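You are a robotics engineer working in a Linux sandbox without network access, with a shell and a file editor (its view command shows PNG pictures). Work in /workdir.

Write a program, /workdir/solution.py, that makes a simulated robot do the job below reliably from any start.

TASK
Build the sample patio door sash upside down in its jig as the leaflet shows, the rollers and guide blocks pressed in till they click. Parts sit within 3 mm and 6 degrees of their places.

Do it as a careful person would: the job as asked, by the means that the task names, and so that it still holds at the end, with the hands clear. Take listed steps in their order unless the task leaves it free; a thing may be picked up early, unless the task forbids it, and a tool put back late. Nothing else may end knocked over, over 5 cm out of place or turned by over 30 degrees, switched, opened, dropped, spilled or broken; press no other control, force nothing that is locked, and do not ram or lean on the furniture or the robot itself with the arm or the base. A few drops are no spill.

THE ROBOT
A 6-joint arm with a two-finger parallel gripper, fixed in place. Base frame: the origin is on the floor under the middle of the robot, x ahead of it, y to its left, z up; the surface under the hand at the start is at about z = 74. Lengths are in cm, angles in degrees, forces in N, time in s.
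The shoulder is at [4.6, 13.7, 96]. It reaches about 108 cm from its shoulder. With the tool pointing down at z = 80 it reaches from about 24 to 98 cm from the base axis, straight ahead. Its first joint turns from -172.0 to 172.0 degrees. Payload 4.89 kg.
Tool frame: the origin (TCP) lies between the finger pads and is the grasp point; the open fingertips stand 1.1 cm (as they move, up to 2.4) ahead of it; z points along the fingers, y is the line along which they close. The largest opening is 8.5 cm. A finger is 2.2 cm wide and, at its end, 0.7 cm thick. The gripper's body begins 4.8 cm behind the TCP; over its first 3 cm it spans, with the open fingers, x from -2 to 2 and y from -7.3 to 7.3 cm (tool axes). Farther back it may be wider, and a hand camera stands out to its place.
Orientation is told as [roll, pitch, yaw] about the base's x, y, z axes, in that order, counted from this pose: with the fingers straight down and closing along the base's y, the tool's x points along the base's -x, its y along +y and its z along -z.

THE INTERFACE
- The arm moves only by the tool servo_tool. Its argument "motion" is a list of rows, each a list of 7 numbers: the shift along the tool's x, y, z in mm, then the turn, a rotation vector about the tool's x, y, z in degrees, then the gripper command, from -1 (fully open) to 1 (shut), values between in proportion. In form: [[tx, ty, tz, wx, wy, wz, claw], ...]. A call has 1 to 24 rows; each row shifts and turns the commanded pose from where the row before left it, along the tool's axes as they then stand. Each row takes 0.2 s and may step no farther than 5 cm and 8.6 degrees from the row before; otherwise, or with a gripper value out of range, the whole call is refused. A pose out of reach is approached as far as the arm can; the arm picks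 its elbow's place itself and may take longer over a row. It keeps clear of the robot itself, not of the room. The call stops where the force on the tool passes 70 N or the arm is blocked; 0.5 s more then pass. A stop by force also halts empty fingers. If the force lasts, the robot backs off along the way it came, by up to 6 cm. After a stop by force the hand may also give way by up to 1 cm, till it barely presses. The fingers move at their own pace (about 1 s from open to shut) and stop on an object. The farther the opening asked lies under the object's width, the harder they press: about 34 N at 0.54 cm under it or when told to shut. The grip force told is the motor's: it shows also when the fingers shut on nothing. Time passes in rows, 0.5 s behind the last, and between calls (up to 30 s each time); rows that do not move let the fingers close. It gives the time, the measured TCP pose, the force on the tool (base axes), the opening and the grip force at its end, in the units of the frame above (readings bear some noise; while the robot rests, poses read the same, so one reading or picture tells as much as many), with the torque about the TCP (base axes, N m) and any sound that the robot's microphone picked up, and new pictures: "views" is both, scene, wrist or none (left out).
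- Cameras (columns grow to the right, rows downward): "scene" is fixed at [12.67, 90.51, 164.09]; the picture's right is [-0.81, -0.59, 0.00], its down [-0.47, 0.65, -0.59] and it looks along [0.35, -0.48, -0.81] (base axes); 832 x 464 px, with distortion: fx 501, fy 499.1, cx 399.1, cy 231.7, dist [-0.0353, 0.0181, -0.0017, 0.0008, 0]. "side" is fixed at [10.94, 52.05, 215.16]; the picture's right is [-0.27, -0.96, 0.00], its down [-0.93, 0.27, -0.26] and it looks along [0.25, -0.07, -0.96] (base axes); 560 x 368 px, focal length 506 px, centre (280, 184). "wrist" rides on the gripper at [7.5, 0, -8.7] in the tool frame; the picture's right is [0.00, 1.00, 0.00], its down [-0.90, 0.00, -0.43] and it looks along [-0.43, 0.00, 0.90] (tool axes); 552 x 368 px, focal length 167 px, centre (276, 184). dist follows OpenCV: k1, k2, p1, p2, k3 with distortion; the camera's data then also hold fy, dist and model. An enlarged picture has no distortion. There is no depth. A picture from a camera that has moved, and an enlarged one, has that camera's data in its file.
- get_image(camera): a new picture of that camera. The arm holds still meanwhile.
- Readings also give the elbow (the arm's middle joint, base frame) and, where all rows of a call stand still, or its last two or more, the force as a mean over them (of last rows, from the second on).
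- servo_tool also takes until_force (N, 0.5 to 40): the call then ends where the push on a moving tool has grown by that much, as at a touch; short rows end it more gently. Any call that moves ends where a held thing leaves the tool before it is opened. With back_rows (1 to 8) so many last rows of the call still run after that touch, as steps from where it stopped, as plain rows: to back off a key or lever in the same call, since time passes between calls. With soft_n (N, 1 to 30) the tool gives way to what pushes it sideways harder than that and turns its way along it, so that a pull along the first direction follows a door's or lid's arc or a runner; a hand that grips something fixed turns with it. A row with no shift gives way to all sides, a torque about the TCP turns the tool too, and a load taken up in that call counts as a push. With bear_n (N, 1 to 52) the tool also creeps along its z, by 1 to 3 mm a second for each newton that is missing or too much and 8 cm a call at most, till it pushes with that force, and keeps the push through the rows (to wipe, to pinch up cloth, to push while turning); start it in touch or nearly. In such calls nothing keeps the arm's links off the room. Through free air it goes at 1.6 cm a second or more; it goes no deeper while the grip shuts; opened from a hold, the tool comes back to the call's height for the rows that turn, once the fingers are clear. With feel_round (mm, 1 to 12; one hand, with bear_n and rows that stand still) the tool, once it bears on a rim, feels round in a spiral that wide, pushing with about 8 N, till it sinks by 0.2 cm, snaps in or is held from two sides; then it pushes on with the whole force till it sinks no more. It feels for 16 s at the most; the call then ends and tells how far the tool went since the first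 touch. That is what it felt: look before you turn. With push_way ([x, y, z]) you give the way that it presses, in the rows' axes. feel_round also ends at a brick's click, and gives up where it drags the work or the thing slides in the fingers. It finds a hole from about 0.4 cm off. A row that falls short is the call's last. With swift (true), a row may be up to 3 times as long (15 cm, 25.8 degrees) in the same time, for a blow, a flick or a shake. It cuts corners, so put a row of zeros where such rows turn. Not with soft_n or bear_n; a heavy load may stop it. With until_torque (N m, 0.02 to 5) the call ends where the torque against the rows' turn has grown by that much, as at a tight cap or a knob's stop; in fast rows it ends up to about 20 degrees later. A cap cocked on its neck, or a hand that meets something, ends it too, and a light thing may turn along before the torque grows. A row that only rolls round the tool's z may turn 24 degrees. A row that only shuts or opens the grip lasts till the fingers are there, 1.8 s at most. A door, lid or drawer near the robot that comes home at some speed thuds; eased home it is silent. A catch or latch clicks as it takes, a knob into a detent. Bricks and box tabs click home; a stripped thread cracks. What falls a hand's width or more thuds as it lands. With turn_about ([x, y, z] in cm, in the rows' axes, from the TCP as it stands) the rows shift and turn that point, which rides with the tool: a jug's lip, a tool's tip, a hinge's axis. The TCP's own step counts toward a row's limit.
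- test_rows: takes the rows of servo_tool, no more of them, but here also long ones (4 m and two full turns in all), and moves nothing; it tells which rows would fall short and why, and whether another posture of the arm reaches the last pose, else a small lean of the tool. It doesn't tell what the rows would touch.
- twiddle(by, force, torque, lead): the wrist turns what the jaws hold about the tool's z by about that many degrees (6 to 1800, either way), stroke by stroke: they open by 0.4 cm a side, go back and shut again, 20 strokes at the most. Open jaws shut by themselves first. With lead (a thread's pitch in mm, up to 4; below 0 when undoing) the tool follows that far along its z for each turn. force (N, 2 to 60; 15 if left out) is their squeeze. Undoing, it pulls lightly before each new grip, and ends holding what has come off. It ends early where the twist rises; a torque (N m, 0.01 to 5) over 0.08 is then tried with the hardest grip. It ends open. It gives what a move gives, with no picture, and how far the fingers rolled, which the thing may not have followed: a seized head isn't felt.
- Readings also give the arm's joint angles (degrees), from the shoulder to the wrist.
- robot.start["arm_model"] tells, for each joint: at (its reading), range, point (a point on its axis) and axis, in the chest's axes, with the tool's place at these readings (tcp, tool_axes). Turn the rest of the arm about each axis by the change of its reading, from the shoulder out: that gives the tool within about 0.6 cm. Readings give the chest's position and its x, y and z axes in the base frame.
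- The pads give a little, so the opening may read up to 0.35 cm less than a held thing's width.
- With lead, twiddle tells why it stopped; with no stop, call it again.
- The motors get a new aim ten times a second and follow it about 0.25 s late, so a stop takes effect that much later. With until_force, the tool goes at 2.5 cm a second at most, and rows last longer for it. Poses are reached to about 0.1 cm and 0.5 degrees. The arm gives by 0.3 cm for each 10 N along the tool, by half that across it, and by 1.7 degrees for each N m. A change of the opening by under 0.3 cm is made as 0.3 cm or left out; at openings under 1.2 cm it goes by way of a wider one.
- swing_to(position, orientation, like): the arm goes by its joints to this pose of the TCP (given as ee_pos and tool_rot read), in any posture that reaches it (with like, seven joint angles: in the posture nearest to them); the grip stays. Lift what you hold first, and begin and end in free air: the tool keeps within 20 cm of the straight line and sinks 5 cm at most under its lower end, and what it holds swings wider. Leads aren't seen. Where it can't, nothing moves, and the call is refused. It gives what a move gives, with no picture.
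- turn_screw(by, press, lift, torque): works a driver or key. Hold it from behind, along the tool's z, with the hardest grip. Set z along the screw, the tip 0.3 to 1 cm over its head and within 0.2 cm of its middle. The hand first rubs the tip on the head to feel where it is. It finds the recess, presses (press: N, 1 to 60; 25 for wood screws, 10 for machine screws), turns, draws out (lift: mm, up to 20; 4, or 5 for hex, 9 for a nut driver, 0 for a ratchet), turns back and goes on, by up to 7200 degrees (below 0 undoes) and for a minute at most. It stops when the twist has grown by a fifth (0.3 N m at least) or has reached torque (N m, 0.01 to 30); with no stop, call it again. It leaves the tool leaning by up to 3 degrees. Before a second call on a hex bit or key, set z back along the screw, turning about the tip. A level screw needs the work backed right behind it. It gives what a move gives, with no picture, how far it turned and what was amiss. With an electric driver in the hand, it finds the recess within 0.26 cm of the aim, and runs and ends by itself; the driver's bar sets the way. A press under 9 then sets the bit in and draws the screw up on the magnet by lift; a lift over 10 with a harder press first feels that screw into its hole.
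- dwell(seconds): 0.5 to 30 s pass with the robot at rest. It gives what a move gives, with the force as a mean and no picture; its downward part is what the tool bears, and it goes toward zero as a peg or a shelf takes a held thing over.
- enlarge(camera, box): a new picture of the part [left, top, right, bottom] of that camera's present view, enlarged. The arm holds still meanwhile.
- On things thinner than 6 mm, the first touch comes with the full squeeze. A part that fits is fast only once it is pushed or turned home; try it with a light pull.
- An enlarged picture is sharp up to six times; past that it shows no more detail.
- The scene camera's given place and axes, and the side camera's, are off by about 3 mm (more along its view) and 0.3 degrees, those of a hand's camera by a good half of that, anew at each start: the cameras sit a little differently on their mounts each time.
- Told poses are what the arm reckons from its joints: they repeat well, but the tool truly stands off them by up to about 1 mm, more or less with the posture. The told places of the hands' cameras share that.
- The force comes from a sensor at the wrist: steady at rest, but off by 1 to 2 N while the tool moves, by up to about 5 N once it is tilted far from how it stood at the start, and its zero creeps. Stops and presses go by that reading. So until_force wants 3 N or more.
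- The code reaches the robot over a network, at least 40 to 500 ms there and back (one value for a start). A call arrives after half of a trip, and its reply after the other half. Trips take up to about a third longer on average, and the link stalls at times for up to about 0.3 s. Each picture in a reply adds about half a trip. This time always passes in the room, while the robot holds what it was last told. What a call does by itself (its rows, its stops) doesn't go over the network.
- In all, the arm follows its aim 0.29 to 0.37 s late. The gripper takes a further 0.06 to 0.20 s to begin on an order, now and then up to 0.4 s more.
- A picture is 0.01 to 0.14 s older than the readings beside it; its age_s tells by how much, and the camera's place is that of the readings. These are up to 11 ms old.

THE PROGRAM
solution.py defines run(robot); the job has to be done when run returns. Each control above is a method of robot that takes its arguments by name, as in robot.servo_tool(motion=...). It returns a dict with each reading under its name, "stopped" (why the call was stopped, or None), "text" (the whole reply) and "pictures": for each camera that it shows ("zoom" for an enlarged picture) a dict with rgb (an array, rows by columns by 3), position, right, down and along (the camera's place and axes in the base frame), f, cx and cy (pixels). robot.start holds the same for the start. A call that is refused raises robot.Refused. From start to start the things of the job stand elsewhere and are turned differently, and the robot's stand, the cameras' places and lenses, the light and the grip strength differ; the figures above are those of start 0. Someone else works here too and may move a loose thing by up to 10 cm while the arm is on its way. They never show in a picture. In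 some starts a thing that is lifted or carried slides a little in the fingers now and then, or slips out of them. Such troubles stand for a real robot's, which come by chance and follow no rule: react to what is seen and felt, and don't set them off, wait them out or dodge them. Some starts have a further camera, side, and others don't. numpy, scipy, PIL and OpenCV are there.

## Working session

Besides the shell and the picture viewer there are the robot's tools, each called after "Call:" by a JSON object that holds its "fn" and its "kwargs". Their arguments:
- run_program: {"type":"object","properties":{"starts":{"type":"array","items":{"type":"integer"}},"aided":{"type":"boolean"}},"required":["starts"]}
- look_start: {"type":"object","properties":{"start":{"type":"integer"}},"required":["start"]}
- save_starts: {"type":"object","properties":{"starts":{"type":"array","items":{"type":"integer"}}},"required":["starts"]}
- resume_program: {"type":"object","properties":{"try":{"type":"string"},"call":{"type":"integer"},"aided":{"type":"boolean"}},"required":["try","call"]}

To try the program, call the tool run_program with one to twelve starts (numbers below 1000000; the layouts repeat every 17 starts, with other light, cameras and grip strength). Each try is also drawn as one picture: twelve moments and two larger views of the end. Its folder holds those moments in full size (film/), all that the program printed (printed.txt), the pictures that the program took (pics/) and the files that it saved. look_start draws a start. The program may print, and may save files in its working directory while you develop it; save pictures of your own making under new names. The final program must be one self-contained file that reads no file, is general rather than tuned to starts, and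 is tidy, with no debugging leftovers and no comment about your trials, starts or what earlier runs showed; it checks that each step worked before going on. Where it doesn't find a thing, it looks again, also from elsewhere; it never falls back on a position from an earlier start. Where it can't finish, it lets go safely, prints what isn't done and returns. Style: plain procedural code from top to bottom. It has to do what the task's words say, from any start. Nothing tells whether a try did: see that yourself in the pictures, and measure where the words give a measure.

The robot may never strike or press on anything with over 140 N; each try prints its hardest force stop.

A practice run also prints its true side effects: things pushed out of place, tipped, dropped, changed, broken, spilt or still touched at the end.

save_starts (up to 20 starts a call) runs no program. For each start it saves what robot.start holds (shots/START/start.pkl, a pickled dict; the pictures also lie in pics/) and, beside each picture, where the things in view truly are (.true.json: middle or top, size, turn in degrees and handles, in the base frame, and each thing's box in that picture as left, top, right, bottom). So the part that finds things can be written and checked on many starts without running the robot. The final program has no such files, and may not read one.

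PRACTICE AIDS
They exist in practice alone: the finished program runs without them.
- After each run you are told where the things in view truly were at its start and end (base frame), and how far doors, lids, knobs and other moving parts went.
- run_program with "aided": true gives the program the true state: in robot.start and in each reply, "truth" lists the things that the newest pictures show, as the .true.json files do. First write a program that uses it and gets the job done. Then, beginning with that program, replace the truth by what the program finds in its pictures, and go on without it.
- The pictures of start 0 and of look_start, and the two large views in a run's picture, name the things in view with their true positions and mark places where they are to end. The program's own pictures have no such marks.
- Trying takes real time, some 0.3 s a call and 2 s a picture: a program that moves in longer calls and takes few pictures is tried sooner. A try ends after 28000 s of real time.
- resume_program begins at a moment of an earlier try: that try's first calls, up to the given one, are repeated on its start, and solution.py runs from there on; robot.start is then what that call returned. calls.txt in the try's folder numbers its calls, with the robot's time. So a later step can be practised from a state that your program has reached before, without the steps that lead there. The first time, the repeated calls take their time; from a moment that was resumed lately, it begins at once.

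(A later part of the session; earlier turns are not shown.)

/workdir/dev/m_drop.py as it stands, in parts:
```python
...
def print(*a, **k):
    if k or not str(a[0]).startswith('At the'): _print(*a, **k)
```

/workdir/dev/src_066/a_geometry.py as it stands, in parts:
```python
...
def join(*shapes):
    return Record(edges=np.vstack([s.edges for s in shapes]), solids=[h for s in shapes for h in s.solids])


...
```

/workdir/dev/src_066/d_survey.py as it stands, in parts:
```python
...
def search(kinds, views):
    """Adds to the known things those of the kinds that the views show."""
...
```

Call:
{"fn": "run_program", "kwargs": {"starts": [6,9,12,13,14,15,16,17,20,22,41,45], "aided": true}}

```text
start 6: the program ran to its end; ended at 585 s after 339 calls; force stops 0; side effects: none; picture: runs/067_start6/film.png
truly, at the start (base frame, cm): head rail middle [47.5, 74.9, 75.6], turned -84.0 degrees; corner peg middle [47.2, 60.1, 76.5], turned -117.0 degrees; corner peg middle [40.4, 77.6, 76.5], turned -114.0 degrees; corner peg middle [64.5, 59.1, 76.5], turned -169.0 degrees; corner peg middle [41.0, 42.3, 76.5], turned -74.0 degrees; sash stile middle [46.9, 9.2, 80.0], turned -61.0 degrees; sash stile middle [51.9, 31.1, 80.0], turned -68.0 degrees; acrylic pane middle [56.5, 67.0, 81.5], turned -70.0 degrees; roller rail middle [40.7, 58.0, 76.2], turned 83.0 degrees; dust seal middle [63.8, 9.3, 75.2], turned -57.0 degrees; sash roller middle [56.3, 19.6, 74.7], turned 113.0 degrees; guide block middle [65.9, 26.6, 75.1], turned -149.0 degrees; sash roller middle [69.3, 19.8, 74.7], turned -93.0 degrees; guide block middle [72.5, 34.4, 75.1], turned -122.0 degrees
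truly, at the end (base frame, cm): head rail middle [58.5, 42.5, 76.4], turned -90.0 degrees; corner peg middle [58.5, 32.5, 77.9], turned -90.0 degrees; corner peg middle [48.9, 67.5, 76.5], turned -107.0 degrees; corner peg middle [64.5, 59.1, 76.5], turned -169.0 degrees; corner peg middle [58.6, 52.4, 77.9], turned -90.0 degrees; sash stile middle [58.6, 53.0, 84.1], turned -90.0 degrees; sash stile middle [58.5, 32.0, 84.1], turned 90.0 degrees; acrylic pane middle [58.7, 43.7, 91.3], turned -89.0 degrees; roller rail middle [40.7, 58.0, 76.2], turned 83.0 degrees; dust seal middle [63.8, 9.3, 75.2], turned -57.0 degrees; sash roller middle [56.3, 19.6, 74.7], turned 113.0 degrees; guide block middle [65.9, 26.6, 75.1], turned -149.0 degrees; sash roller middle [69.3, 19.8, 74.7], turned -93.0 degrees; guide block middle [72.5, 34.4, 75.1], turned -122.0 degrees; leaflet middle [76.0, 62.3, 88.7], turned -93.0 degrees; pane holder middle [56.8, 67.0, 75.5], turned -70.0 degrees
FAILED pane the pane could not be brought to its place
Stopped: the pane could not be brought to its place
Not done: pane, first upper peg, second upper peg, roller rail, first roller, second roller, first guide block, second guide block, dust seal

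start 9: the program ran to its end; ended at 932 s after 484 calls; force stops 0; side effects: ss sill on the floor; picture: runs/067_start9/film.png
truly, at the start (base frame, cm): head rail middle [48.4, 43.7, 75.6], turned 90.0 degrees; corner peg middle [58.8, 60.5, 76.5], turned -52.0 degrees; corner peg middle [55.2, 70.6, 76.5], turned 152.0 degrees; corner peg middle [49.4, 74.2, 76.5], turned 155.0 degrees; corner peg middle [54.2, 63.8, 76.5], turned 54.0 degrees; sash stile middle [69.4, 22.1, 80.0], turned -55.0 degrees; sash stile middle [66.3, 10.9, 80.0], turned -177.0 degrees; acrylic pane middle [66.0, 64.1, 81.5], turned -97.0 degrees; roller rail middle [53.6, 40.2, 76.2], turned -88.0 degrees; dust seal middle [76.6, 8.0, 75.2], turned -166.0 degrees; sash roller middle [56.0, 18.3, 74.7], turned -135.0 degrees; guide block middle [74.1, 14.4, 75.1], turned 106.0 degrees; sash roller middle [78.1, 26.3, 74.7], turned -130.0 degrees; guide block middle [53.7, 11.2, 75.1], turned 37.0 degrees; oil bottle middle [72.0, -9.3, 78.9], turned -90.0 degrees; track brush middle [68.7, -15.3, 78.3], turned -90.0 degrees
truly, at the end (base frame, cm): head rail middle [63.5, 37.6, 76.4], turned 90.0 degrees; corner peg middle [63.4, 27.8, 89.9], turned -90.0 degrees; corner peg middle [63.6, 47.5, 77.9], turned 180.0 degrees; corner peg middle [63.6, 47.5, 89.9], turned 1.0 degrees; corner peg middle [63.4, 27.7, 77.9], turned 0.0 degrees; sash stile middle [63.6, 47.5, 84.0], turned -90.0 degrees; sash stile middle [63.4, 27.7, 84.0], turned 91.0 degrees; acrylic pane middle [63.5, 37.6, 83.9], turned -90.0 degrees; roller rail middle [6.4, 40.2, 1.3], turned 165.0 degrees; dust seal middle [76.6, 8.0, 75.2], turned -166.0 degrees; sash roller middle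 [56.0, 18.3, 74.7], turned -135.0 degrees; guide block middle [74.1, 14.4, 75.1], turned 106.0 degrees; sash roller middle [78.1, 26.3, 74.7], turned -130.0 degrees; guide block middle [53.7, 11.2, 75.1], turned 37.0 degrees; leaflet middle [81.7, 55.8, 88.7], turned -92.0 degrees; pane holder middle [66.2, 64.1, 75.5], turned -97.0 degrees
FAILED roller rail the roller rail could not be brought to its place
Stopped: the roller rail could not be brought to its place
Not done: roller rail, first roller, second roller, first guide block, second guide block, dust seal

start 12: the program ran to its end; ended at 1164 s after 603 calls; force stops 0; side effects: none; picture: runs/067_start12/film.png
truly, at the start (base frame, cm): head rail middle [54.0, 65.6, 75.6], turned -93.0 degrees; corner peg middle [59.6, 61.0, 76.5], turned -40.0 degrees; corner peg middle [59.4, 41.0, 76.5], turned 33.0 degrees; corner peg middle [66.6, 52.7, 76.5], turned 156.0 degrees; corner peg middle [67.3, 72.3, 76.5], turned 27.0 degrees; sash stile middle [56.5, 34.0, 80.0], turned 103.0 degrees; sash stile middle [70.0, 14.3, 80.0], turned -66.0 degrees; acrylic pane middle [74.4, 62.7, 81.5], turned -90.0 degrees; roller rail middle [83.8, 24.7, 76.2], turned 47.0 degrees; dust seal middle [81.1, 5.5, 75.2], turned -47.0 degrees; sash roller middle [64.6, 3.8, 74.7], turned -41.0 degrees; guide block middle [56.9, 14.8, 75.1], turned 43.0 degrees; sash roller middle [50.3, 36.3, 74.7], turned 104.0 degrees; guide block middle [61.5, 11.8, 75.1], turned 162.0 degrees
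truly, at the end (base frame, cm): head rail middle [68.5, 37.6, 76.4], turned -90.0 degrees; corner peg middle [68.6, 47.5, 89.9], turned -91.0 degrees; corner peg middle [68.5, 27.7, 89.9], turned 0.0 degrees; corner peg middle [68.5, 27.7, 77.9], turned 180.0 degrees; corner peg middle [68.6, 47.5, 77.9], turned 0.0 degrees; sash stile middle [68.5, 27.7, 84.0], turned 90.0 degrees; sash stile middle [68.6, 47.5, 84.0], turned -91.0 degrees; acrylic pane middle [68.5, 37.7, 83.9], turned -90.0 degrees; roller rail middle [68.6, 37.7, 92.2], turned 90.0 degrees; dust seal middle [68.6, 37.7, 94.4], turned -90.0 degrees; sash roller middle [68.6, 43.2, 93.9], turned -91.0 degrees; guide block middle [68.5, 27.8, 94.3], turned 89.0 degrees; sash roller middle [68.5, 32.2, 93.9], turned 89.0 degrees; guide block middle [68.7, 47.6, 94.3], turned -180.0 degrees; leaflet middle [87.0, 57.4, 88.7], turned -92.0 degrees; pane holder middle [74.6, 62.7, 75.5], turned -90.0 degrees
The sash is built.

start 13: the program ran to its end; ended at 516 s after 296 calls; force stops 0; side effects: none; picture: runs/067_start13/film.png
truly, at the start (base frame, cm): head rail middle [54.6, 71.9, 75.6], turned -90.0 degrees; corner peg middle [63.5, 65.4, 76.5], turned 13.0 degrees; corner peg middle [67.0, 70.2, 76.5], turned -156.0 degrees; corner peg middle [59.4, 77.8, 76.5], turned 119.0 degrees; corner peg middle [68.7, 65.5, 76.5], turned -152.0 degrees; sash stile middle [80.0, 16.6, 80.0], turned -86.0 degrees; sash stile middle [74.7, 51.5, 80.0], turned -105.0 degrees; acrylic pane middle [73.3, 79.5, 81.5], turned -89.0 degrees; roller rail middle [55.8, 41.4, 76.2], turned -98.0 degrees; dust seal middle [61.1, 24.2, 75.2], turned -98.0 degrees; sash roller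 middle [58.2, 16.7, 74.7], turned -174.0 degrees; guide block middle [72.2, 25.7, 75.1], turned 126.0 degrees; sash roller middle [86.5, 38.6, 74.7], turned 110.0 degrees; guide block middle [66.1, 30.4, 75.1], turned -156.0 degrees
truly, at the end (base frame, cm): head rail middle [68.4, 47.5, 76.4], turned -90.0 degrees; corner peg middle [68.4, 57.4, 77.9], turned -1.0 degrees; corner peg middle [67.0, 70.2, 76.5], turned -156.0 degrees; corner peg middle [59.4, 77.8, 76.5], turned 119.0 degrees; corner peg middle [68.5, 37.6, 77.9], turned -180.0 degrees; sash stile middle [68.4, 37.6, 84.0], turned 90.0 degrees; sash stile middle [75.9, 47.5, 75.8], turned -88.0 degrees; acrylic pane middle [73.3, 79.5, 81.5], turned -89.0 degrees; roller rail middle [55.8, 41.4, 76.2], turned -98.0 degrees; dust seal middle [61.1, 24.2, 75.2], turned -98.0 degrees; sash roller middle [58.2, 16.7, 74.7], turned -174.0 degrees; guide block middle [72.2, 25.7, 75.1], turned 126.0 degrees; sash roller middle [86.5, 38.6, 74.7], turned 110.0 degrees; guide block middle [66.1, 30.4, 75.1], turned -156.0 degrees; leaflet middle [87.5, 67.6, 88.7], turned -88.0 degrees; pane holder middle [73.6, 79.5, 75.5], turned -89.0 degrees
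FAILED second stile the second stile could not be brought to its place
Stopped: the second stile could not be brought to its place
Not done: second stile, pane, first upper peg, second upper peg, roller rail, first roller, second roller, first guide block, second guide block, dust seal

start 14: the program ran to its end; ended at 2144 s after 1077 calls; force stops 0; side effects: ss roller0 on the floor; picture: runs/067_start14/film.png
truly, at the start (base frame, cm): head rail middle [50.5, 66.2, 75.6], turned -91.0 degrees; corner peg middle [61.4, 54.7, 76.5], turned 154.0 degrees; corner peg middle [65.5, 55.3, 76.5], turned -13.0 degrees; corner peg middle [52.7, 49.6, 76.5], turned 68.0 degrees; corner peg middle [69.4, 38.8, 76.5], turned 59.0 degrees; sash stile middle [66.9, 13.3, 80.0], turned -98.0 degrees; sash stile middle [49.7, 16.7, 80.0], turned -126.0 degrees; acrylic pane middle [64.8, 69.1, 81.5], turned -87.0 degrees; roller rail middle [51.5, 33.3, 76.2], turned 97.0 degrees; dust seal middle [75.2, 5.8, 75.2], turned 113.0 degrees; sash roller middle [48.5, 10.1, 74.7], turned 71.0 degrees; guide block middle [84.1, 14.9, 75.1], turned 137.0 degrees; sash roller middle [57.3, 12.9, 74.7], turned 3.0 degrees; guide block middle [55.5, 2.6, 75.1], turned -39.0 degrees; oil bottle middle [72.0, -9.3, 78.9], turned -90.0 degrees; track brush middle [68.7, -15.3, 78.3], turned -90.0 degrees
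truly, at the end (base frame, cm): head rail middle [63.5, 37.6, 76.4], turned -90.0 degrees; corner peg middle [63.6, 47.5, 89.9], turned 90.0 degrees; corner peg middle [63.6, 27.7, 89.9], turned 0.0 degrees; corner peg middle [63.5, 47.4, 77.9], turned 91.0 degrees; corner peg middle [63.5, 27.7, 77.9], turned 90.0 degrees; sash stile middle [63.6, 47.4, 84.0], turned -89.0 degrees; sash stile middle [63.6, 27.6, 84.0], turned 89.0 degrees; acrylic pane middle [63.6, 37.6, 83.9], turned -90.0 degrees; roller rail middle [63.6, 37.6, 92.2], turned 90.0 degrees; dust seal middle [63.5, 37.6, 94.4], turned 90.0 degrees; sash roller middle [50.9, 4.9, 0.7], turned 118.0 degrees; guide block middle [63.6, 27.7, 94.3], turned 180.0 degrees; sash roller middle [63.6, 32.1, 93.9], turned 90.0 degrees; guide block middle [56.6, 51.5, 75.0], turned 3.0 degrees; leaflet middle [81.0, 52.2, 88.7], turned -87.0 degrees; pane holder middle [65.2, 69.1, 75.5], turned -87.0 degrees
FAILED second roller the second roller could not be brought to its place
FAILED second guide block the second guide block could not be brought to its place
The sash is built.

start 15: the program ran to its end; ended at 672 s after 368 calls; force stops 0; side effects: none; picture: runs/067_start15/film.png
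truly, at the start (base frame, cm): head rail middle [64.6, 53.3, 75.6], turned -86.0 degrees; corner peg middle [67.5, 36.9, 76.5], turned -174.0 degrees; corner peg middle [70.6, 62.5, 76.5], turned 157.0 degrees; corner peg middle [72.9, 71.9, 76.5], turned 4.0 degrees; corner peg middle [69.8, 44.6, 76.5], turned 144.0 degrees; sash stile middle [98.7, 2.4, 80.0], turned -154.0 degrees; sash stile middle [69.1, 28.3, 80.0], turned -130.0 degrees; acrylic pane middle [83.1, 61.1, 81.5], turned -98.0 degrees; roller rail middle [63.6, 24.1, 76.2], turned -91.0 degrees; dust seal middle [90.9, 28.4, 75.2], turned -1.0 degrees; sash roller middle [69.1, 9.2, 74.7], turned -102.0 degrees; guide block middle [68.8, -0.1, 75.1], turned -17.0 degrees; sash roller middle [91.7, 8.4, 74.7], turned -78.0 degrees; guide block middle [71.2, 16.5, 75.1], turned -34.0 degrees
truly, at the end (base frame, cm): head rail middle [78.5, 32.5, 76.4], turned -90.0 degrees; corner peg middle [66.5, 59.2, 74.8], turned 115.0 degrees; corner peg middle [78.6, 42.4, 77.9], turned -180.0 degrees; corner peg middle [72.9, 71.9, 76.5], turned 4.0 degrees; corner peg middle [78.5, 22.6, 77.9], turned 90.0 degrees; sash stile middle [78.6, 42.4, 84.0], turned -90.0 degrees; sash stile middle [78.5, 22.6, 84.0], turned 90.0 degrees; acrylic pane middle [71.8, 34.8, 76.7], turned -71.0 degrees; roller rail middle [78.5, 3.1, 76.2], turned -120.0 degrees; dust seal middle [90.9, 28.4, 75.2], turned -1.0 degrees; sash roller middle [69.1, 9.2, 74.7], turned -102.0 degrees; guide block middle [68.8, -0.1, 75.1], turned -17.0 degrees; sash roller middle [91.7, 8.4, 74.7], turned -78.0 degrees; guide block middle [90.4, 19.1, 75.1], turned -60.0 degrees
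FAILED pane the pane could not be brought to its place
Stopped: the pane could not be brought to its place
Not done: pane, first upper peg, second upper peg, roller rail, first roller, second roller, first guide block, second guide block, dust seal

start 16: the program ran to its end; ended at 2180 s after 1028 calls; force stops 0; side effects: none; picture: runs/067_start16/film.png
truly, at the start (base frame, cm): head rail middle [51.9, 63.6, 75.6], turned 104.0 degrees; corner peg middle [60.3, 67.7, 76.5], turned -102.0 degrees; corner peg middle [69.2, 41.5, 76.5], turned -139.0 degrees; corner peg middle [60.6, 59.8, 76.5], turned 71.0 degrees; corner peg middle [59.2, 78.0, 76.5], turned -80.0 degrees; sash stile middle [56.2, 34.4, 80.0], turned 160.0 degrees; sash stile middle [74.1, -0.1, 80.0], turned -86.0 degrees; acrylic pane middle [69.2, 65.2, 81.5], turned -93.0 degrees; roller rail middle [48.1, 30.3, 76.2], turned -93.0 degrees; dust seal middle [67.5, 10.2, 75.2], turned 110.0 degrees; sash roller middle [50.3, 13.2, 74.7], turned 8.0 degrees; guide block middle [74.3, 22.2, 75.1], turned 100.0 degrees; sash roller middle [61.6, 5.4, 74.7], turned 40.0 degrees; guide block middle [79.1, 24.7, 75.1], turned 9.0 degrees; oil bottle middle [72.0, -9.3, 78.9], turned -90.0 degrees; track brush middle [68.7, -15.3, 78.3], turned -90.0 degrees
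truly, at the end (base frame, cm): head rail middle [63.5, 37.4, 76.4], turned 90.0 degrees; corner peg middle [63.6, 47.3, 77.9], turned 90.0 degrees; corner peg middle [63.5, 27.5, 77.9], turned 180.0 degrees; corner peg middle [63.5, 27.5, 89.9], turned 180.0 degrees; corner peg middle [63.6, 47.3, 89.9], turned 0.0 degrees; sash stile middle [63.6, 47.3, 84.0], turned -90.0 degrees; sash stile middle [63.5, 27.5, 84.0], turned 90.0 degrees; acrylic pane middle [63.5, 37.5, 83.9], turned -90.0 degrees; roller rail middle [63.5, 37.4, 92.2], turned -90.0 degrees; dust seal middle [63.5, 37.3, 94.4], turned 90.0 degrees; sash roller middle [63.5, 31.9, 93.9], turned 90.0 degrees; guide block middle [63.6, 47.3, 94.3], turned 180.0 degrees; sash roller middle [68.6, 31.3, 75.3], turned 88.0 degrees; guide block middle [63.5, 27.5, 94.3], turned 1.0 degrees; leaflet middle [82.2, 54.4, 88.7], turned -94.0 degrees; pane holder middle [69.3, 65.3, 75.5], turned -89.0 degrees
FAILED second roller the second roller could not be brought to its place
The sash is built.

start 17: the program ran to its end; ended at 1004 s after 526 calls; force stops 0; side effects: none; picture: runs/067_start17/film.png
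truly, at the start (base frame, cm): head rail middle [46.0, 69.7, 75.6], turned -92.0 degrees; corner peg middle [51.1, 71.7, 76.5], turned 2.0 degrees; corner peg middle [50.3, 53.8, 76.5], turned 32.0 degrees; corner peg middle [41.0, 56.9, 76.5], turned -129.0 degrees; corner peg middle [64.7, 80.7, 76.5], turned 114.0 degrees; sash stile middle [62.5, 19.0, 80.0], turned -43.0 degrees; sash stile middle [67.4, 34.1, 80.0], turned 73.0 degrees; acrylic pane middle [57.2, 67.4, 81.5], turned -90.0 degrees; roller rail middle [43.3, 39.2, 76.2], turned -97.0 degrees; dust seal middle [43.3, 3.6, 75.2], turned -63.0 degrees; sash roller middle [48.5, 21.9, 74.7], turned -135.0 degrees; guide block middle [64.1, 24.6, 75.1], turned 112.0 degrees; sash roller middle [78.2, 35.8, 74.7], turned -90.0 degrees; guide block middle [49.2, 15.1, 75.1], turned 136.0 degrees; oil bottle middle [67.0, -4.3, 78.9], turned -90.0 degrees; track brush middle [63.7, -10.3, 78.3], turned -90.0 degrees
truly, at the end (base frame, cm): head rail middle [58.5, 42.6, 76.4], turned -90.0 degrees; corner peg middle [49.8, 64.2, 74.8], turned -172.0 degrees; corner peg middle [58.5, 32.7, 77.9], turned 90.0 degrees; corner peg middle [58.5, 52.4, 77.9], turned -90.0 degrees; corner peg middle [64.7, 80.7, 76.5], turned 114.0 degrees; sash stile middle [58.5, 52.4, 84.0], turned -90.0 degrees; sash stile middle [58.5, 32.7, 84.0], turned 90.0 degrees; acrylic pane middle [50.4, 51.2, 75.6], turned -90.0 degrees; roller rail middle [62.5, 11.0, 76.2], turned -150.0 degrees; dust seal middle [43.3, 3.6, 75.2], turned -63.0 degrees; sash roller middle [48.5, 21.9, 74.7], turned -135.0 degrees; guide block middle [64.1, 24.6, 75.1], turned 112.0 degrees; sash roller middle [72.8, 28.2, 74.7], turned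 -86.0 degrees; guide block middle [49.2, 15.1, 75.1], turned 136.0 degrees; pane holder middle [57.5, 67.4, 75.5], turned -90.0 degrees; leaflet middle [76.4, 61.9, 88.7], turned -90.0 degrees
FAILED pane the pane could not be brought to its place
Stopped: the pane could not be brought to its place
Not done: pane, first upper peg, second upper peg, roller rail, first roller, second roller, first guide block, second guide block, dust seal

start 20: the program ran to its end; ended at 2802 s after 1433 calls; force stops 0; side effects: ss plug1 on the floor; picture: runs/067_start20/film.png
truly, at the start (base frame, cm): head rail middle [58.8, 56.7, 75.6], turned 114.0 degrees; corner peg middle [70.7, 63.6, 76.5], turned -122.0 degrees; corner peg middle [71.5, 55.5, 76.5], turned 103.0 degrees; corner peg middle [83.6, 52.6, 76.5], turned -9.0 degrees; corner peg middle [53.5, 39.1, 76.5], turned -105.0 degrees; sash stile middle [68.5, 8.3, 80.0], turned 175.0 degrees; sash stile middle [69.9, 14.2, 80.0], turned -145.0 degrees; acrylic pane middle [78.6, 62.2, 81.5], turned -89.0 degrees; roller rail middle [60.2, 30.4, 76.2], turned -81.0 degrees; dust seal middle [91.7, 24.9, 75.2], turned -89.0 degrees; sash roller middle [68.9, -2.2, 74.7], turned -1.0 degrees; guide block middle [68.0, 21.8, 75.1], turned -170.0 degrees; sash roller middle [81.0, 12.1, 74.7], turned -113.0 degrees; guide block middle [59.9, 16.0, 75.1], turned -91.0 degrees; track brush middle [78.7, -20.3, 78.3], turned -90.0 degrees; oil bottle middle [82.0, -14.3, 78.9], turned -90.0 degrees
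truly, at the end (base frame, cm): head rail middle [73.5, 32.6, 76.4], turned 90.0 degrees; corner peg middle [73.5, 42.5, 89.9], turned -90.0 degrees; corner peg middle [73.5, 42.5, 77.9], turned 89.0 degrees; corner peg middle [73.4, 22.7, 89.9], turned -90.0 degrees; corner peg middle [73.5, 22.7, 77.9], turned -179.0 degrees; sash stile middle [73.4, 22.7, 84.0], turned 91.0 degrees; sash stile middle [73.5, 42.5, 84.0], turned -91.0 degrees; acrylic pane middle [73.5, 32.6, 83.9], turned -90.0 degrees; roller rail middle [73.4, 32.6, 92.2], turned -90.0 degrees; dust seal middle [80.4, -17.7, 74.7], turned -50.0 degrees; sash roller middle [73.4, 27.1, 93.9], turned 90.0 degrees; guide block middle [73.4, 22.7, 94.3], turned 180.0 degrees; sash roller middle [73.5, 38.1, 93.9], turned 90.0 degrees; guide block middle [30.9, 28.3, 1.0], turned -139.0 degrees; leaflet middle [93.0, 52.7, 88.7], turned -89.0 degrees
FAILED second guide block the second guide block could not be brought to its place
FAILED dust seal the dust seal could not be brought to its place
The sash is built.

start 22: the program ran to its end; ended at 1320 s after 584 calls; force stops 0; side effects: none; picture: runs/067_start22/film.png
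truly, at the start (base frame, cm): head rail middle [61.8, 73.2, 75.6], turned -101.0 degrees; corner peg middle [55.5, 82.4, 76.5], turned 109.0 degrees; corner peg middle [81.6, 46.6, 76.5], turned -62.0 degrees; corner peg middle [65.9, 47.6, 76.5], turned 75.0 degrees; corner peg middle [69.5, 73.8, 76.5], turned 47.0 degrees; sash stile middle [89.2, 27.3, 80.0], turned 130.0 degrees; sash stile middle [77.2, 28.9, 80.0], turned 128.0 degrees; acrylic pane middle [78.9, 72.7, 81.5], turned -115.0 degrees; roller rail middle [60.5, 44.8, 76.2], turned -96.0 degrees; dust seal middle [81.8, 39.4, 75.2], turned -156.0 degrees; sash roller middle [68.0, 13.0, 74.7], turned 34.0 degrees; guide block middle [66.2, 21.9, 75.1], turned -43.0 degrees; sash roller middle [59.2, 26.3, 74.7], turned 113.0 degrees; guide block middle [73.8, 20.9, 75.1], turned 26.0 degrees; track brush middle [78.7, -5.3, 78.3], turned -90.0 degrees; oil bottle middle [82.0, 0.7, 78.9], turned -90.0 degrees
truly, at the end (base frame, cm): head rail middle [73.5, 47.6, 76.4], turned -90.0 degrees; corner peg middle [73.5, 57.6, 89.9], turned 90.0 degrees; corner peg middle [73.5, 37.8, 89.9], turned -90.0 degrees; corner peg middle [73.5, 37.7, 77.9], turned 0.0 degrees; corner peg middle [73.5, 57.5, 77.9], turned 90.0 degrees; sash stile middle [73.5, 57.6, 84.0], turned -90.0 degrees; sash stile middle [73.5, 37.8, 84.0], turned 90.0 degrees; acrylic pane middle [73.5, 47.7, 83.9], turned -90.0 degrees; roller rail middle [73.5, 47.7, 92.2], turned -90.0 degrees; dust seal middle [73.5, 47.7, 94.4], turned -90.0 degrees; sash roller middle [73.5, 53.2, 93.9], turned 90.0 degrees; guide block middle [73.5, 37.8, 94.3], turned -90.0 degrees; sash roller middle [73.5, 42.2, 93.9], turned 89.0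 degrees; guide block middle [73.5, 57.6, 94.3], turned 0.0 degrees; leaflet middle [93.1, 66.9, 88.7], turned -89.0 degrees; pane holder middle [79.1, 72.6, 75.5], turned -114.0 degrees
The sash is built.

start 41: the program ran to its end; ended at 1864 s after 962 calls; force stops 0; side effects: none; picture: runs/067_start41/film.png
truly, at the start (base frame, cm): head rail middle [50.1, 59.4, 75.6], turned -87.0 degrees; corner peg middle [56.0, 55.6, 76.5], turned -33.0 degrees; corner peg middle [55.6, 64.6, 76.5], turned 164.0 degrees; corner peg middle [55.6, 38.6, 76.5], turned -144.0 degrees; corner peg middle [54.3, 43.8, 76.5], turned 27.0 degrees; sash stile middle [48.3, 21.2, 80.0], turned 82.0 degrees; sash stile middle [47.8, 4.9, 80.0], turned 86.0 degrees; acrylic pane middle [68.8, 60.0, 81.5], turned -90.0 degrees; roller rail middle [54.2, 21.8, 76.2], turned -86.0 degrees; dust seal middle [67.1, -4.8, 75.2], turned 165.0 degrees; sash roller middle [47.5, 14.9, 74.7], turned -167.0 degrees; guide block middle [76.5, 17.8, 75.1], turned 139.0 degrees; sash roller middle [70.0, 7.9, 74.7], turned 115.0 degrees; guide block middle [72.0, 15.9, 75.1], turned 159.0 degrees; oil bottle middle [72.0, -14.3, 78.9], turned -90.0 degrees; track brush middle [68.7, -20.3, 78.3], turned -90.0 degrees
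truly, at the end (base frame, cm): head rail middle [63.5, 32.5, 76.4], turned -90.0 degrees; corner peg middle [63.4, 42.5, 77.9], turned -90.0 degrees; corner peg middle [63.4, 42.5, 89.9], turned -180.0 degrees; corner peg middle [63.6, 22.7, 77.9], turned -180.0 degrees; corner peg middle [63.5, 22.7, 89.9], turned 0.0 degrees; sash stile middle [63.6, 22.7, 84.0], turned 90.0 degrees; sash stile middle [63.4, 42.5, 84.0], turned -90.0 degrees; acrylic pane middle [63.5, 32.5, 83.9], turned -90.0 degrees; roller rail middle [63.4, 32.5, 92.2], turned -90.0 degrees; dust seal middle [63.4, 32.5, 94.4], turned 90.0 degrees; sash roller middle [63.5, 27.0, 93.9], turned -89.0 degrees; guide block middle [87.5, 21.4, 75.0], turned 84.0 degrees; sash roller middle [63.4, 38.0, 93.9], turned 91.0 degrees; guide block middle [63.5, 22.6, 94.3], turned -180.0 degrees; leaflet middle [81.8, 53.0, 88.7], turned -94.0 degrees; pane holder middle [69.1, 60.0, 75.5], turned -90.0 degrees
FAILED second guide block the second guide block could not be brought to its place
The sash is built.

start 45: the program ran to its end; ended at 1031 s after 526 calls; force stops 0; side effects: none; picture: runs/067_start45/film.png
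truly, at the start (base frame, cm): head rail middle [54.1, 70.6, 75.6], turned -91.0 degrees; corner peg middle [66.6, 79.9, 76.5], turned 123.0 degrees; corner peg middle [77.2, 55.6, 76.5], turned 80.0 degrees; corner peg middle [49.4, 59.4, 76.5], turned -90.0 degrees; corner peg middle [71.9, 81.1, 76.5], turned 69.0 degrees; sash stile middle [61.6, 7.3, 80.0], turned 117.0 degrees; sash stile middle [90.8, 34.0, 80.0], turned 66.0 degrees; acrylic pane middle [63.6, 68.2, 81.5], turned -122.0 degrees; roller rail middle [55.7, 44.8, 76.2], turned -106.0 degrees; dust seal middle [56.2, 11.2, 75.2], turned 8.0 degrees; sash roller middle [70.9, 21.4, 74.7], turned -61.0 degrees; guide block middle [62.1, 20.4, 75.1], turned -2.0 degrees; sash roller middle [81.0, 37.1, 74.7], turned 100.0 degrees; guide block middle [72.8, 15.4, 75.1], turned -70.0 degrees; oil bottle middle [77.0, -4.3, 78.9], turned -90.0 degrees
truly, at the end (base frame, cm): head rail middle [68.5, 42.5, 76.4], turned -90.0 degrees; corner peg middle [56.5, 43.0, 74.8], turned 150.0 degrees; corner peg middle [68.5, 32.6, 77.9], turned 90.0 degrees; corner peg middle [68.5, 52.4, 77.9], turned -90.0 degrees; corner peg middle [71.9, 81.1, 76.5], turned 69.0 degrees; sash stile middle [68.5, 32.5, 84.0], turned 90.0 degrees; sash stile middle [68.5, 52.4, 84.0], turned -90.0 degrees; acrylic pane middle [61.5, 67.3, 76.7], turned -155.0 degrees; roller rail middle [57.5, 16.8, 76.2], turned -30.0 degrees; dust seal middle [56.2, 11.2, 75.2], turned 8.0 degrees; sash roller middle [70.9, 21.4, 74.7], turned -61.0 degrees; guide block middle [62.1, 20.4, 75.1], turned -2.0 degrees; sash roller middle [81.0, 37.1, 74.7], turned 100.0 degrees; guide block middle [72.8, 15.4, 75.1], turned -70.0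 degrees; pane holder middle [59.6, 71.8, 75.5], turned -126.0 degrees; leaflet middle [87.7, 63.4, 88.7], turned -90.0 degrees
FAILED pane the pane could not be brought to its place
Stopped: the pane could not be brought to its place
Not done: pane, first upper peg, second upper peg, roller rail, first roller, second roller, first guide block, second guide block, dust seal
```

```bash
cd /workdir; cat > dev/last.sh <<'E'
#!/bin/bash
# the log from the last drop before a FAILED line on
for d in "$@"; do echo "== $d"; python3 - $d <<'P'
import sys,re,os
L=[l.rstrip() for l in open(sys.argv[1]+'/o.txt')]
N=int(os.environ.get('N',14)); W=int(os.environ.get('W',150))
for f in [i for i,l in enumerate(L) if 'FAILED' in l]:
    s=max(i for i in range(f) if 'DROP' in L[i] or 'left the tool' in L[i])
    out=[];seen=set()
    for l in L[s:f+1]:
        if re.search('DROP|STEP|SLIDE|TROUBLE|locate .* [1-6] \[|look |FAILED|DUMP|place\?',l):
            l=re.sub(r' +',' ',re.sub(r'^\[\d+\] *','',l)); key=l[:28] if 'DUMP' not in l else l
            if 'DUMP' in l:
                if out: out[-1]+=' @'+l.split()[1] if '@' not in out[-1] else ''
            elif key not in seen: seen.add(key); out.append(l[:W])
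    print('\n'.join(out[:N])); print('  ..')
P
done
E
chmod +x dev/last.sh; N=9 dev/last.sh runs/067_start{6,13,15,17,45} 2>/dev/null
```

```text
== runs/067_start6
DROP pane [58.65 45.14 99.08] [-0.2 0. 91.9]
TROUBLE the pane slipped out of the fingers @181
in place? pane [0.02 0.02 2.01] [ 0.03 -0.14 -0.02] 0.30 306 ERR [-0.12 -1.24 -5.4 ] yaw 89.7/-89.0 tilt 0.1/42 @202
TROUBLE no pane was found @202
in place? pane [ 0.03 -0.03 0.82] [ 0.28 -0.34 -0.14] 0.30 288 ERR [-0.11 -1.28 -6.6 ] yaw 89.6/-89.0 tilt 0.4/42 @223
in place? pane [0.01 0.01 2.04] [ 0.15 -0.08 -0.02] 0.29 306 ERR [-0.13 -1.25 -5.38] yaw 89.7/-89.0 tilt 0.2/42 @244
in place? pane [-0. -0.02 2.03] [ 0.54 -0.13 -0.01] 0.31 314 ERR [-0.14 -1.27 -5.38] yaw 89.7/-89.0 tilt 0.6/42 @265
in place? pane [ 0.01 -0.01 2.04] [ 0.16 -0.09 0.06] 0.30 306 ERR [-0.13 -1.27 -5.38] yaw 89.7/-89.0 tilt 0.2/42 @286
in place? pane [0.02 0.01 1.23] [ 0.22 -0.22 -0.04] 0.28 289 ERR [-0.12 -1.24 -6.19] yaw 89.6/-89.0 tilt 0.3/42 @307
  ..
== runs/067_start13
DROP stile [69.78 47.74 88.88] [ 180. 0. -104.7]
TROUBLE the stile slipped out of the fingers @103
in place? first stile [0.04 0.03 0.05] [ 0.09 -0.09 -0.12] 0.15 216 ERR [-7.39 -9.87 8.23] yaw 90.0/-88.0 tilt 0.1/95 @124
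STEP first stile stile 2.04 pick [80.03 16.24 86.14] [180. -15. 93.7] place [68.47 37.91 90.14] [180. -15. -89.9] 2.60 0.00 True
look stile [80.01 16.63 79.99] [180. 0. -86.2] [ 78. 64. -16. -15.] 0.84 144 shift [0.08 0.09] ERR [ 0.01 0.03 -0.01] yaw -86.2/-86.0 tilt 0.0/0 @148
TROUBLE no stile was found @148
in place? second stile [ 0.02 -0.02 1.61] [ 0.17 0.42 -0.1 ] 0.19 240 ERR [-7.41 9.88 9.8 ] yaw -90.0/-88.0 tilt 0.5/95 @169
in place? second stile [0.04 0.05 1.58] [-0.15 -0.02 -0.08] 0.19 240 ERR [-7.39 9.94 9.77] yaw -90.0/-88.0 tilt 0.2/95 @211
in place? second stile [0.02 0.07 1.6 ] [-0.06 -0.11 -0.06] 0.22 240 ERR [-7.41 9.96 9.79] yaw -90.0/-88.0 tilt 0.1/95 @232
  ..
== runs/067_start15
DROP pane [ 73.08 34.87 100.19] [-0.2 0.4 88.9]
TROUBLE the pane slipped out of the fingers @180
locate pane 5 [71.84 34.78 76.69] [ 74.6 5.6 108.7] cover 0.86 q 0.62 1067 merit 0.54 ERR [ 0.04 -0.02 -0.01] yaw 108.7/-71.0 tilt 74.7/75 @207
STEP pane roller rail 6.08 pick [63.41 24.1 77.68] [-180. 0. -89.7] place [78.49 3.01 77.68] [-180. 0. -120.] 2.60 0.00 False
look roller rail [63.43 24.08 76.19] [ 0. 0. 90.3] [63. 39.] 0.79 129 shift [0.03 0.02] ERR [ 0.03 -0.02 -0.01] yaw 90.3/-90.0 tilt 0.0/0
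look roller rail [78.51 3.07 76.19] [ 0. 0. 59.9] [66. 32.] 0.82 127 shift [0.07 0.09] ERR [ 0.01 -0.03 -0.01] yaw 59.9/-120.0 tilt 0.0/0 @227
STEP pane corner peg 7.05 pick [60.04 37.77 76.93] [-180. -0. -173.3] place [66.58 59.03 76.93] [-180. 0. -180.] 1.60 0 False
look corner peg [60.07 37.72 74.79] [90. 0. 96.9] [52.] 0.80 103 shift [0.06 0.21] ERR [ 0.07 -0.08 -0.01] yaw 96.9/7.0 tilt 90.0/90
look corner peg [66.63 59.11 74.79] [90. 0. 90.3] [47.] 0.80 95 shift [0.1 0.27] ERR [ 0.13 -0.09 -0.01] yaw 90.3/115.0 tilt 90.0/90 @246
  ..
== runs/067_start17
DROP pane [51.75 50.68 99.69] [-1.8 0.1 90.1]
TROUBLE the pane slipped out of the fingers @233
locate pane 5 [50.45 51.13 75.5 ] [-101.5 0.1 90. ] cover 0.93 q 0.55 885 merit 0.51 ERR [ 0.05 -0.07 -0.1 ] yaw 90.0/-90.0 tilt 78.5/79 @260
STEP pane roller rail 6.33 pick [42.26 39.04 77.38] [-180. 0. -91.2] place [62.56 11. 77.38] [-180. 0. -150.] 2.60 0.00 False
look roller rail [42.25 39.04 76.19] [ 0. 0. 88.8] [54. 29.] 0.72 129 shift [0.01 0.04] ERR [-0.05 -0.06 -0.01] yaw 88.8/-91.0 tilt 0.0/0
look roller rail [62.5 10.97 76.19] [ 0. 0. 29.8] [55. 27.] 0.72 131 shift [0.07 0.19] ERR [-0. -0.03 -0.01] yaw 29.8/-150.0 tilt 0.0/0 @279
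SLIDE [50.45 51.13 75.5 ] [-101.5 0.1 90. ] [-4.87 0. 0. ] -0.11
look pane [43.51 51.11 74.29] [-90. 0. 89.9] [2.] 0.31 152 shift [0.16 1.47] ERR [-6.89 -0.09 -1.31] yaw 89.9/-90.0 tilt 90.0/79
TROUBLE the pane is not where it was @290
  ..
== runs/067_start45
DROP corner peg [61.88 73.48 86.98] [ 0. -0. 122.8]
TROUBLE the corner peg slipped out of the fingers @292
STEP pane corner peg 21.18 pick [59.48 71.91 77.52] [180. 0. -86.8] place [57.57 44.08 77.52] [-180. 0. -135.] 5.00 45 False
look corner peg [59.54 70.38 74.78] [ 90. 0. 138.1] [43.] 0.66 120 shift [0.04 0.14] ERR [ 0.04 -0.02 -0.02] yaw 138.1/138.0 tilt 90.0/90
TROUBLE the fingers did not get hold of the corner peg @320
locate pane 5 [66.71 63.34 76.65] [-77.2 7.1 28.1] cover 1.15 q 0.63 1021 merit 0.73 ERR [ 0.01 -0.06 -0.05] yaw 28.1/-152.0 tilt 77.3/102 @347
STEP pane corner peg 13.69 pick [59.16 69.9 76.62] [-180. -0. -61.3] place [56.89 43.67 76.62] [-180. 0. -120.] 4.00 30 False
look corner peg [59.49 69.28 74.78] [ 90. 0. 178.6] [27.] 0.56 104 shift [0.05 0.1 ] ERR [-0.01 0.08 -0.02] yaw 178.6/179.0 tilt 90.0/90 @357
locate pane 5 [67.36 63.39 76.69] [-102.7 -7.6 -155. ] cover 1.13 q 0.63 1036 merit 0.72 ERR [ 0.06 -0.01 -0.01] yaw -155.0/-155.0 tilt 77.4/102 @384
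  ..
```

```bash
cd /workdir; N=8 dev/last.sh runs/067_start{9,14,16,20,41} 2>/dev/null
```

```text
== runs/067_start9
DROP roller rail [59.54 37.66 97.65] [ 0. -0. 90.9]
TROUBLE the roller rail slipped out of the fingers @336
in place? roller rail [ 0.04 -0.03 -0.02] [ 0.29 0.35 -0.24] 0.25 400 ERR [57.15 -2.63 90.86] yaw 89.5/165.0 tilt 0.5/90 @357
TROUBLE no roller rail was found @357
in place? roller rail [ 0.03 -0.03 0.01] [ 0.18 0.16 -0.2 ] 0.25 400 ERR [57.14 -2.63 90.9 ] yaw 89.5/165.0 tilt 0.2/90 @378
in place? roller rail [ 0.02 -0.02 -0.02] [ 0.23 0.33 -0.25] 0.25 400 ERR [57.14 -2.62 90.87] yaw 89.4/165.0 tilt 0.4/90 @399
in place? roller rail [ 0.01 -0.01 0. ] [ 0.02 -0.09 0.03] 0.25 400 ERR [57.12 -2.61 90.89] yaw 89.7/165.0 tilt 0.1/90 @420
FAILED roller rail the roller rail could not be brought to its place
  ..
== runs/067_start14
DROP roller [47.62 8.03 77.24] [90. 0. 71.2]
TROUBLE the roller slipped out of the fingers @336
locate roller 5 [90.17 77. 76.44] [47.2 90. 0. ] cover -0.04 q 0.73 5 merit 0.00 ERR [32.87 64.1 1.74] yaw -47.2/3.0 tilt 90.0/90
in place? first roller [-0.04 -0.01 1.35] [-0.11 -0. -0. ] 0.28 86 ERR [ 6.22 19.07 20.49] yaw 90.3/3.0 tilt 0.1/90 @367
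STEP first roller roller 13.10 pick [57.31 12.24 76.44] [180. -0. 92.6] place [61.76 31.97 95.64] [-0.3 90. 0. ] 5.00 0.00 True
look roller [57.29 12.86 74.64] [90. 0. 2.8] [71. -1. -3.] 0.78 148 shift [0.02 0.16] ERR [-0.01 -0.04 -0.06] yaw 2.8/3.0 tilt 90.0/90 @396
TROUBLE no roller was found @396
in place? second roller [0.02 0.01 1.29] [ 0.07 -0.02 -0.01] 0.34 86 ERR [-0.09 10.89 1.23] yaw 90.3/90.0 tilt 0.1/0 @417
  ..
DROP guide block [ 60.87 21.29 100.45] [ 0. -0. -179.6]
TROUBLE the guide block slipped out of the fingers @612
locate roller 5 [62.09 48.4 76.54] [-90.2 53.8 14.5] cover -0.09 q 0.22 204 merit 0.00 ERR [ -1.51 16.3 -17.36] yaw 14.5/90.0 tilt 89.9/0
locate guide block 5 [56.54 51.7 75.04] [-90. 0. 3.1] cover 1.08 q 0.30 335 merit 0.32 ERR [-0.06 0.2 0.04] yaw 3.1/3.0 tilt 90.0/68
locate roller 6 [64.18 29.75 77.48] [-162.9 -76.9 -93.3] cover -0.05 q 0.43 123 merit -0.00 ERR [ 0.58 -2.35 -16.42] yaw -93.3/90.0 tilt 77.5/0
locate guide block 6 [63.86 30.69 76.08] [ 149.2 -20.9 -168.4] cover 0.19 q 0.61 70 merit 0.00 ERR [ 7.26 -20.81 1.08] yaw -168.4/3.0 tilt 36.6/68
locate roller 5 [89.62 77.9 74.64] [ 90. 0. -137.6] cover -0.04 q 0.46 18 merit 0.00 ERR [ 26.02 45.8 -19.26] yaw -137.6/90.0 tilt 90.0/0
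locate guide block 5 [89.06 78.31 75.4 ] [-125.3 -11.5 107.9] cover -0.04 q 0.69 12 merit 0.00 ERR [32.46 26.81 0.4 ] yaw 107.9/3.0 tilt 55.6/68
  ..
== runs/067_start16
DROP guide block [75.38 19.94 76.59] [ 0. -0. 97.8]
TROUBLE the guide block slipped out of the fingers @660
locate guide block 5 [77.88 18.03 75.03] [67.6 0.1 95.3] cover 1.06 q 0.78 316 merit 1.08 ERR [0.08 0.03 0.03] yaw 95.3/-175.0 tilt 67.6/68 @688
STEP second roller guide block 7.91 pick [79.22 24.69 77.41] [-180. 0. -170.7] place [53.64 6.99 77.41] [180. 0. 180.] 2.20 0 False
look guide block [79.23 24.68 75.09] [0. 0. 8.9] [ 31. 4. -12. -4. -7. -6.] 0.63 93 shift [0.01 0.42] ERR [ 0.13 -0.02 -0.01] yaw 8.9/9.0 tilt 0.0/0
look guide block [53.58 6.96 75.09] [0. 0. 0.2] [36. 0. -2. -0. -2. -0.] 0.68 93 shift [0.07 0.22] ERR [ 0.18 -0.04 -0.01] yaw 0.2/0.0 tilt 0.0/0 @707
TROUBLE there is no way to take the second roller @707
FAILED second roller the second roller could not be brought to its place
  ..
== runs/067_start20
TROUBLE the guide block slipped out of the fingers @660
locate guide block 5 [62.21 81.94 75.06] [ 0. 0. 87.6] cover -0.07 q 0.42 380 merit 0.00 ERR [-5.59 59.04 -0.04] yaw 87.6/170.0 tilt 0.0/0
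locate guide block 6 [100.82 37.71 75.06] [180. 0. -89.3] cover -0.06 q 0.15 178 merit 0.00 ERR [33.02 14.81 -0.04] yaw -89.3/170.0 tilt 0.0/0
in place? first guide block [ 0.02 -0.02 0.51] [ 0.12 -0.06 -0.01] 0.30 82 ERR [ 5.63 -0.27 19.68] yaw 89.8/170.0 tilt 0.1/0 @704
STEP first guide block guide block 7.27 pick [66.81 23.01 77.4 ] [-180. 30. 170.5] place [72.36 22.65 97.2 ] [-180. 30. 179.8] 2.20 0.00 True
look guide block [67.96 22.81 75.06] [ 0. 0. 170.5] [ 30. -12. -3. -4. 0. -4.] 0.61 97 shift [0.11 0.02] ERR [ 0.16 -0.09 -0.04] yaw 170.5/170.0 tilt  @730
TROUBLE no guide block was found @730
locate guide block 5 [62.25 81.93 75.06] [ 0. 0. -1.8] cover -0.07 q 0.46 380 merit 0.05 ERR [-11.15 59.23 -19.24] yaw -1.8/180.0 tilt 0.0/0
  ..
DROP dust seal [67.56 8.52 99.06] [ 0. 0. 90.7]
TROUBLE the dust seal slipped out of the fingers @1060
locate guide block 5 [62.07 82.24 75.06] [180. 0. 63.8] cover -0.07 q 0.44 397 merit 0.00 ERR [-11.33 59.54 -19.24] yaw 63.8/180.0 tilt 0.0/0
locate dust seal 5 [61.01 82.35 75.67] [-96.8 64.1 58.9] cover -0.06 q 0.39 379 merit 0.00 ERR [-19.39 100.05 0.97] yaw 58.9/-50.0 tilt 87.1/90
locate guide block 6 [71.8 37.71 75.01] [ 8.9 0.8 91. ] cover 0.22 q 0.33 190 merit 0.07 ERR [ -1.6 15.01 -19.29] yaw 91.0/180.0 tilt 9.0/0
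locate dust seal 6 [71.68 37.91 74.91] [-179.9 -10.9 100.9] cover -0.07 q 0.34 224 merit 0.00 ERR [-8.72 55.61 0.21] yaw 100.9/-50.0 tilt 10.9/90
in place? dust seal [-0.04 0. 0.18] [-0.18 0.02 0.03] 0.33 70 ERR [-6.88 50.22 19.84] yaw 90.0/-50.0 tilt 0.2/90 @1103
TROUBLE no dust seal was found @1103
  ..
== runs/067_start41
DROP guide block [73.52 12.03 98.55] [ 0. 0. 48.7]
TROUBLE the guide block slipped out of the fingers @694
locate guide block 5 [87.34 21.33 74.92] [ 67.4 0.4 -96.1] cover 1.16 q 0.68 331 merit 0.78 ERR [-0.16 -0.07 -0.08] yaw -96.1/84.0 tilt 67.4/68 @721
STEP first guide block guide block 17.23 pick [72.25 14.87 77.38] [180. -0. 163.6] place [63.42 22.64 97.18] [ 180. -0. -179.7] 2.20 0.00 True
look guide block [72.26 14.92 75.06] [ 0. 0. 72.9] [32. -8. -4. -4. 2. -2.] 0.64 93 shift [0.05 0.75] ERR [-0.14 -0.08 -0.04] yaw 72.9/163.0 tilt 0.0/ @746
TROUBLE there is no way to take the second guide block @746
FAILED second guide block the second guide block could not be brought to its place
  ..
```

```bash
cd /workdir; python3 - <<'E'
import glob,re,collections
c=collections.Counter(); n=0
for f in sorted(glob.glob('runs/0[2345]*/printed.txt')):
    r=f.split('/')[1]
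    try: o=open(f.replace('printed','o')).read()
    except: o=''
    if 'DROP' in o or '_drop' in open(f.replace('printed.txt','solution.py')).read() or 'RESUME' in open(f.replace('printed.txt','solution.py')).read(): continue
    n+=1
    for m in re.findall(r'the ([a-z ]*?) slipped out',open(f).read()): c[m.split('the ')[-1]]+=1
print(n,sum(c.values()),c)
E
grep -c DROP runs/067*/o.txt | awk -F: '{s+=$2}END{print s}'; grep -h DROP runs/067*/o.txt runs/059*/o.txt runs/04[3-9]*/o.txt runs/05[0-2]*/o.txt | awk '{print $3}' | sort | uniq -c; N=30 W=170 dev/last.sh runs/067_start{15,17,45} 2>/dev/null | grep -v "^look\|locate" | cut -c1-150
```

```text
92 49 Counter({'roller': 15, 'corner peg': 10, 'stile': 6, 'roller rail': 5, 'head rail': 5, 'guide block': 3, 'dust seal': 3, 'pane': 2})
55
     23 corner
     10 dust
     10 guide
     13 head
     19 pane
     22 roller
     12 stile
== runs/067_start15
DROP pane [ 73.08 34.87 100.19] [-0.2 0.4 88.9]
TROUBLE the pane slipped out of the fingers @180
STEP pane roller rail 6.08 pick [63.41 24.1 77.68] [-180. 0. -89.7] place [78.49 3.01 77.68] [-180. 0. -120.] 2.60 0.00 False
STEP pane corner peg 7.05 pick [60.04 37.77 76.93] [-180. -0. -173.3] place [66.58 59.03 76.93] [-180. 0. -180.] 1.60 0 False
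STEP pane guide block 7.57 pick [71.21 16.45 77.4 ] [-180. 0. 145.8] place [90.51 18.98 77.4 ] [180. 0. 120.] 2.20 0 False
TROUBLE there is no way to take the pane @265
FAILED pane the pane could not be brought to its place
  ..
== runs/067_start17
DROP pane [51.75 50.68 99.69] [-1.8 0.1 90.1]
TROUBLE the pane slipped out of the fingers @233
STEP pane roller rail 6.33 pick [42.26 39.04 77.38] [-180. 0. -91.2] place [62.56 11. 77.38] [-180. 0. -150.] 2.60 0.00 False
SLIDE [50.45 51.13 75.5 ] [-101.5 0.1 90. ] [-4.87 0. 0. ] -0.11
TROUBLE the pane is not where it was @290
SLIDE [50.44 51.14 75.54] [-101.8 -0. 89.9] [-4.86 0. 0. ] -0.11
SLIDE [50.43 51.15 75.51] [101.9 -0.1 -90.1] [-4.85 0. 0. ] -0.10
SLIDE [50.44 51.13 75.53] [-78.1 -0.1 -90.1] [-4.87 0. 0. ] -0.11
SLIDE [50.44 51.13 75.54] [-101.8 0. 89.9] [-4.87 0. 0. ] -0.10
SLIDE [50.44 51.14 75.52] [-78.2 -0.1 -90. ] [-4.86 0. 0. ] -0.09
SLIDE [50.43 51.13 75.52] [-101.8 0. 89.9] [-4.85 0. 0. ] -0.12
FAILED pane the pane could not be brought to its place
  ..
== runs/067_start45
DROP corner peg [61.88 73.48 86.98] [ 0. -0. 122.8]
TROUBLE the corner peg slipped out of the fingers @292
STEP pane corner peg 21.18 pick [59.48 71.91 77.52] [180. 0. -86.8] place [57.57 44.08 77.52] [-180. 0. -135.] 5.00 45 False
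TROUBLE the fingers did not get hold of the corner peg @320
STEP pane corner peg 13.69 pick [59.16 69.9 76.62] [-180. -0. -61.3] place [56.89 43.67 76.62] [-180. 0. -120.] 4.00 30 False
STEP pane corner peg 14.20 pick [59.22 69.84 76.92] [180. 0. -61.7] place [56.89 43.67 76.92] [ 180. 0. -120.] 1.60 0 False
SLIDE [67.36 63.39 76.69] [-102.7 -7.6 -155. ] [-5.82 4.01 0. ] -0.94
TROUBLE the pane is not where it was @414
SLIDE [61.75 67.35 76.68] [102.6 7.6 24.9] [-0.21 0. 0. ] -1.97
SLIDE [61.62 67.35 76.7 ] [102.7 7.7 24.9] [-0.08 0. 0. ] -1.99
SLIDE [61.58 67.32 76.7 ] [ 77.2 -7.6 -155. ] [-0.04 0. 0. ] -1.99
FAILED pane the pane could not be brought to its place
  ..
```

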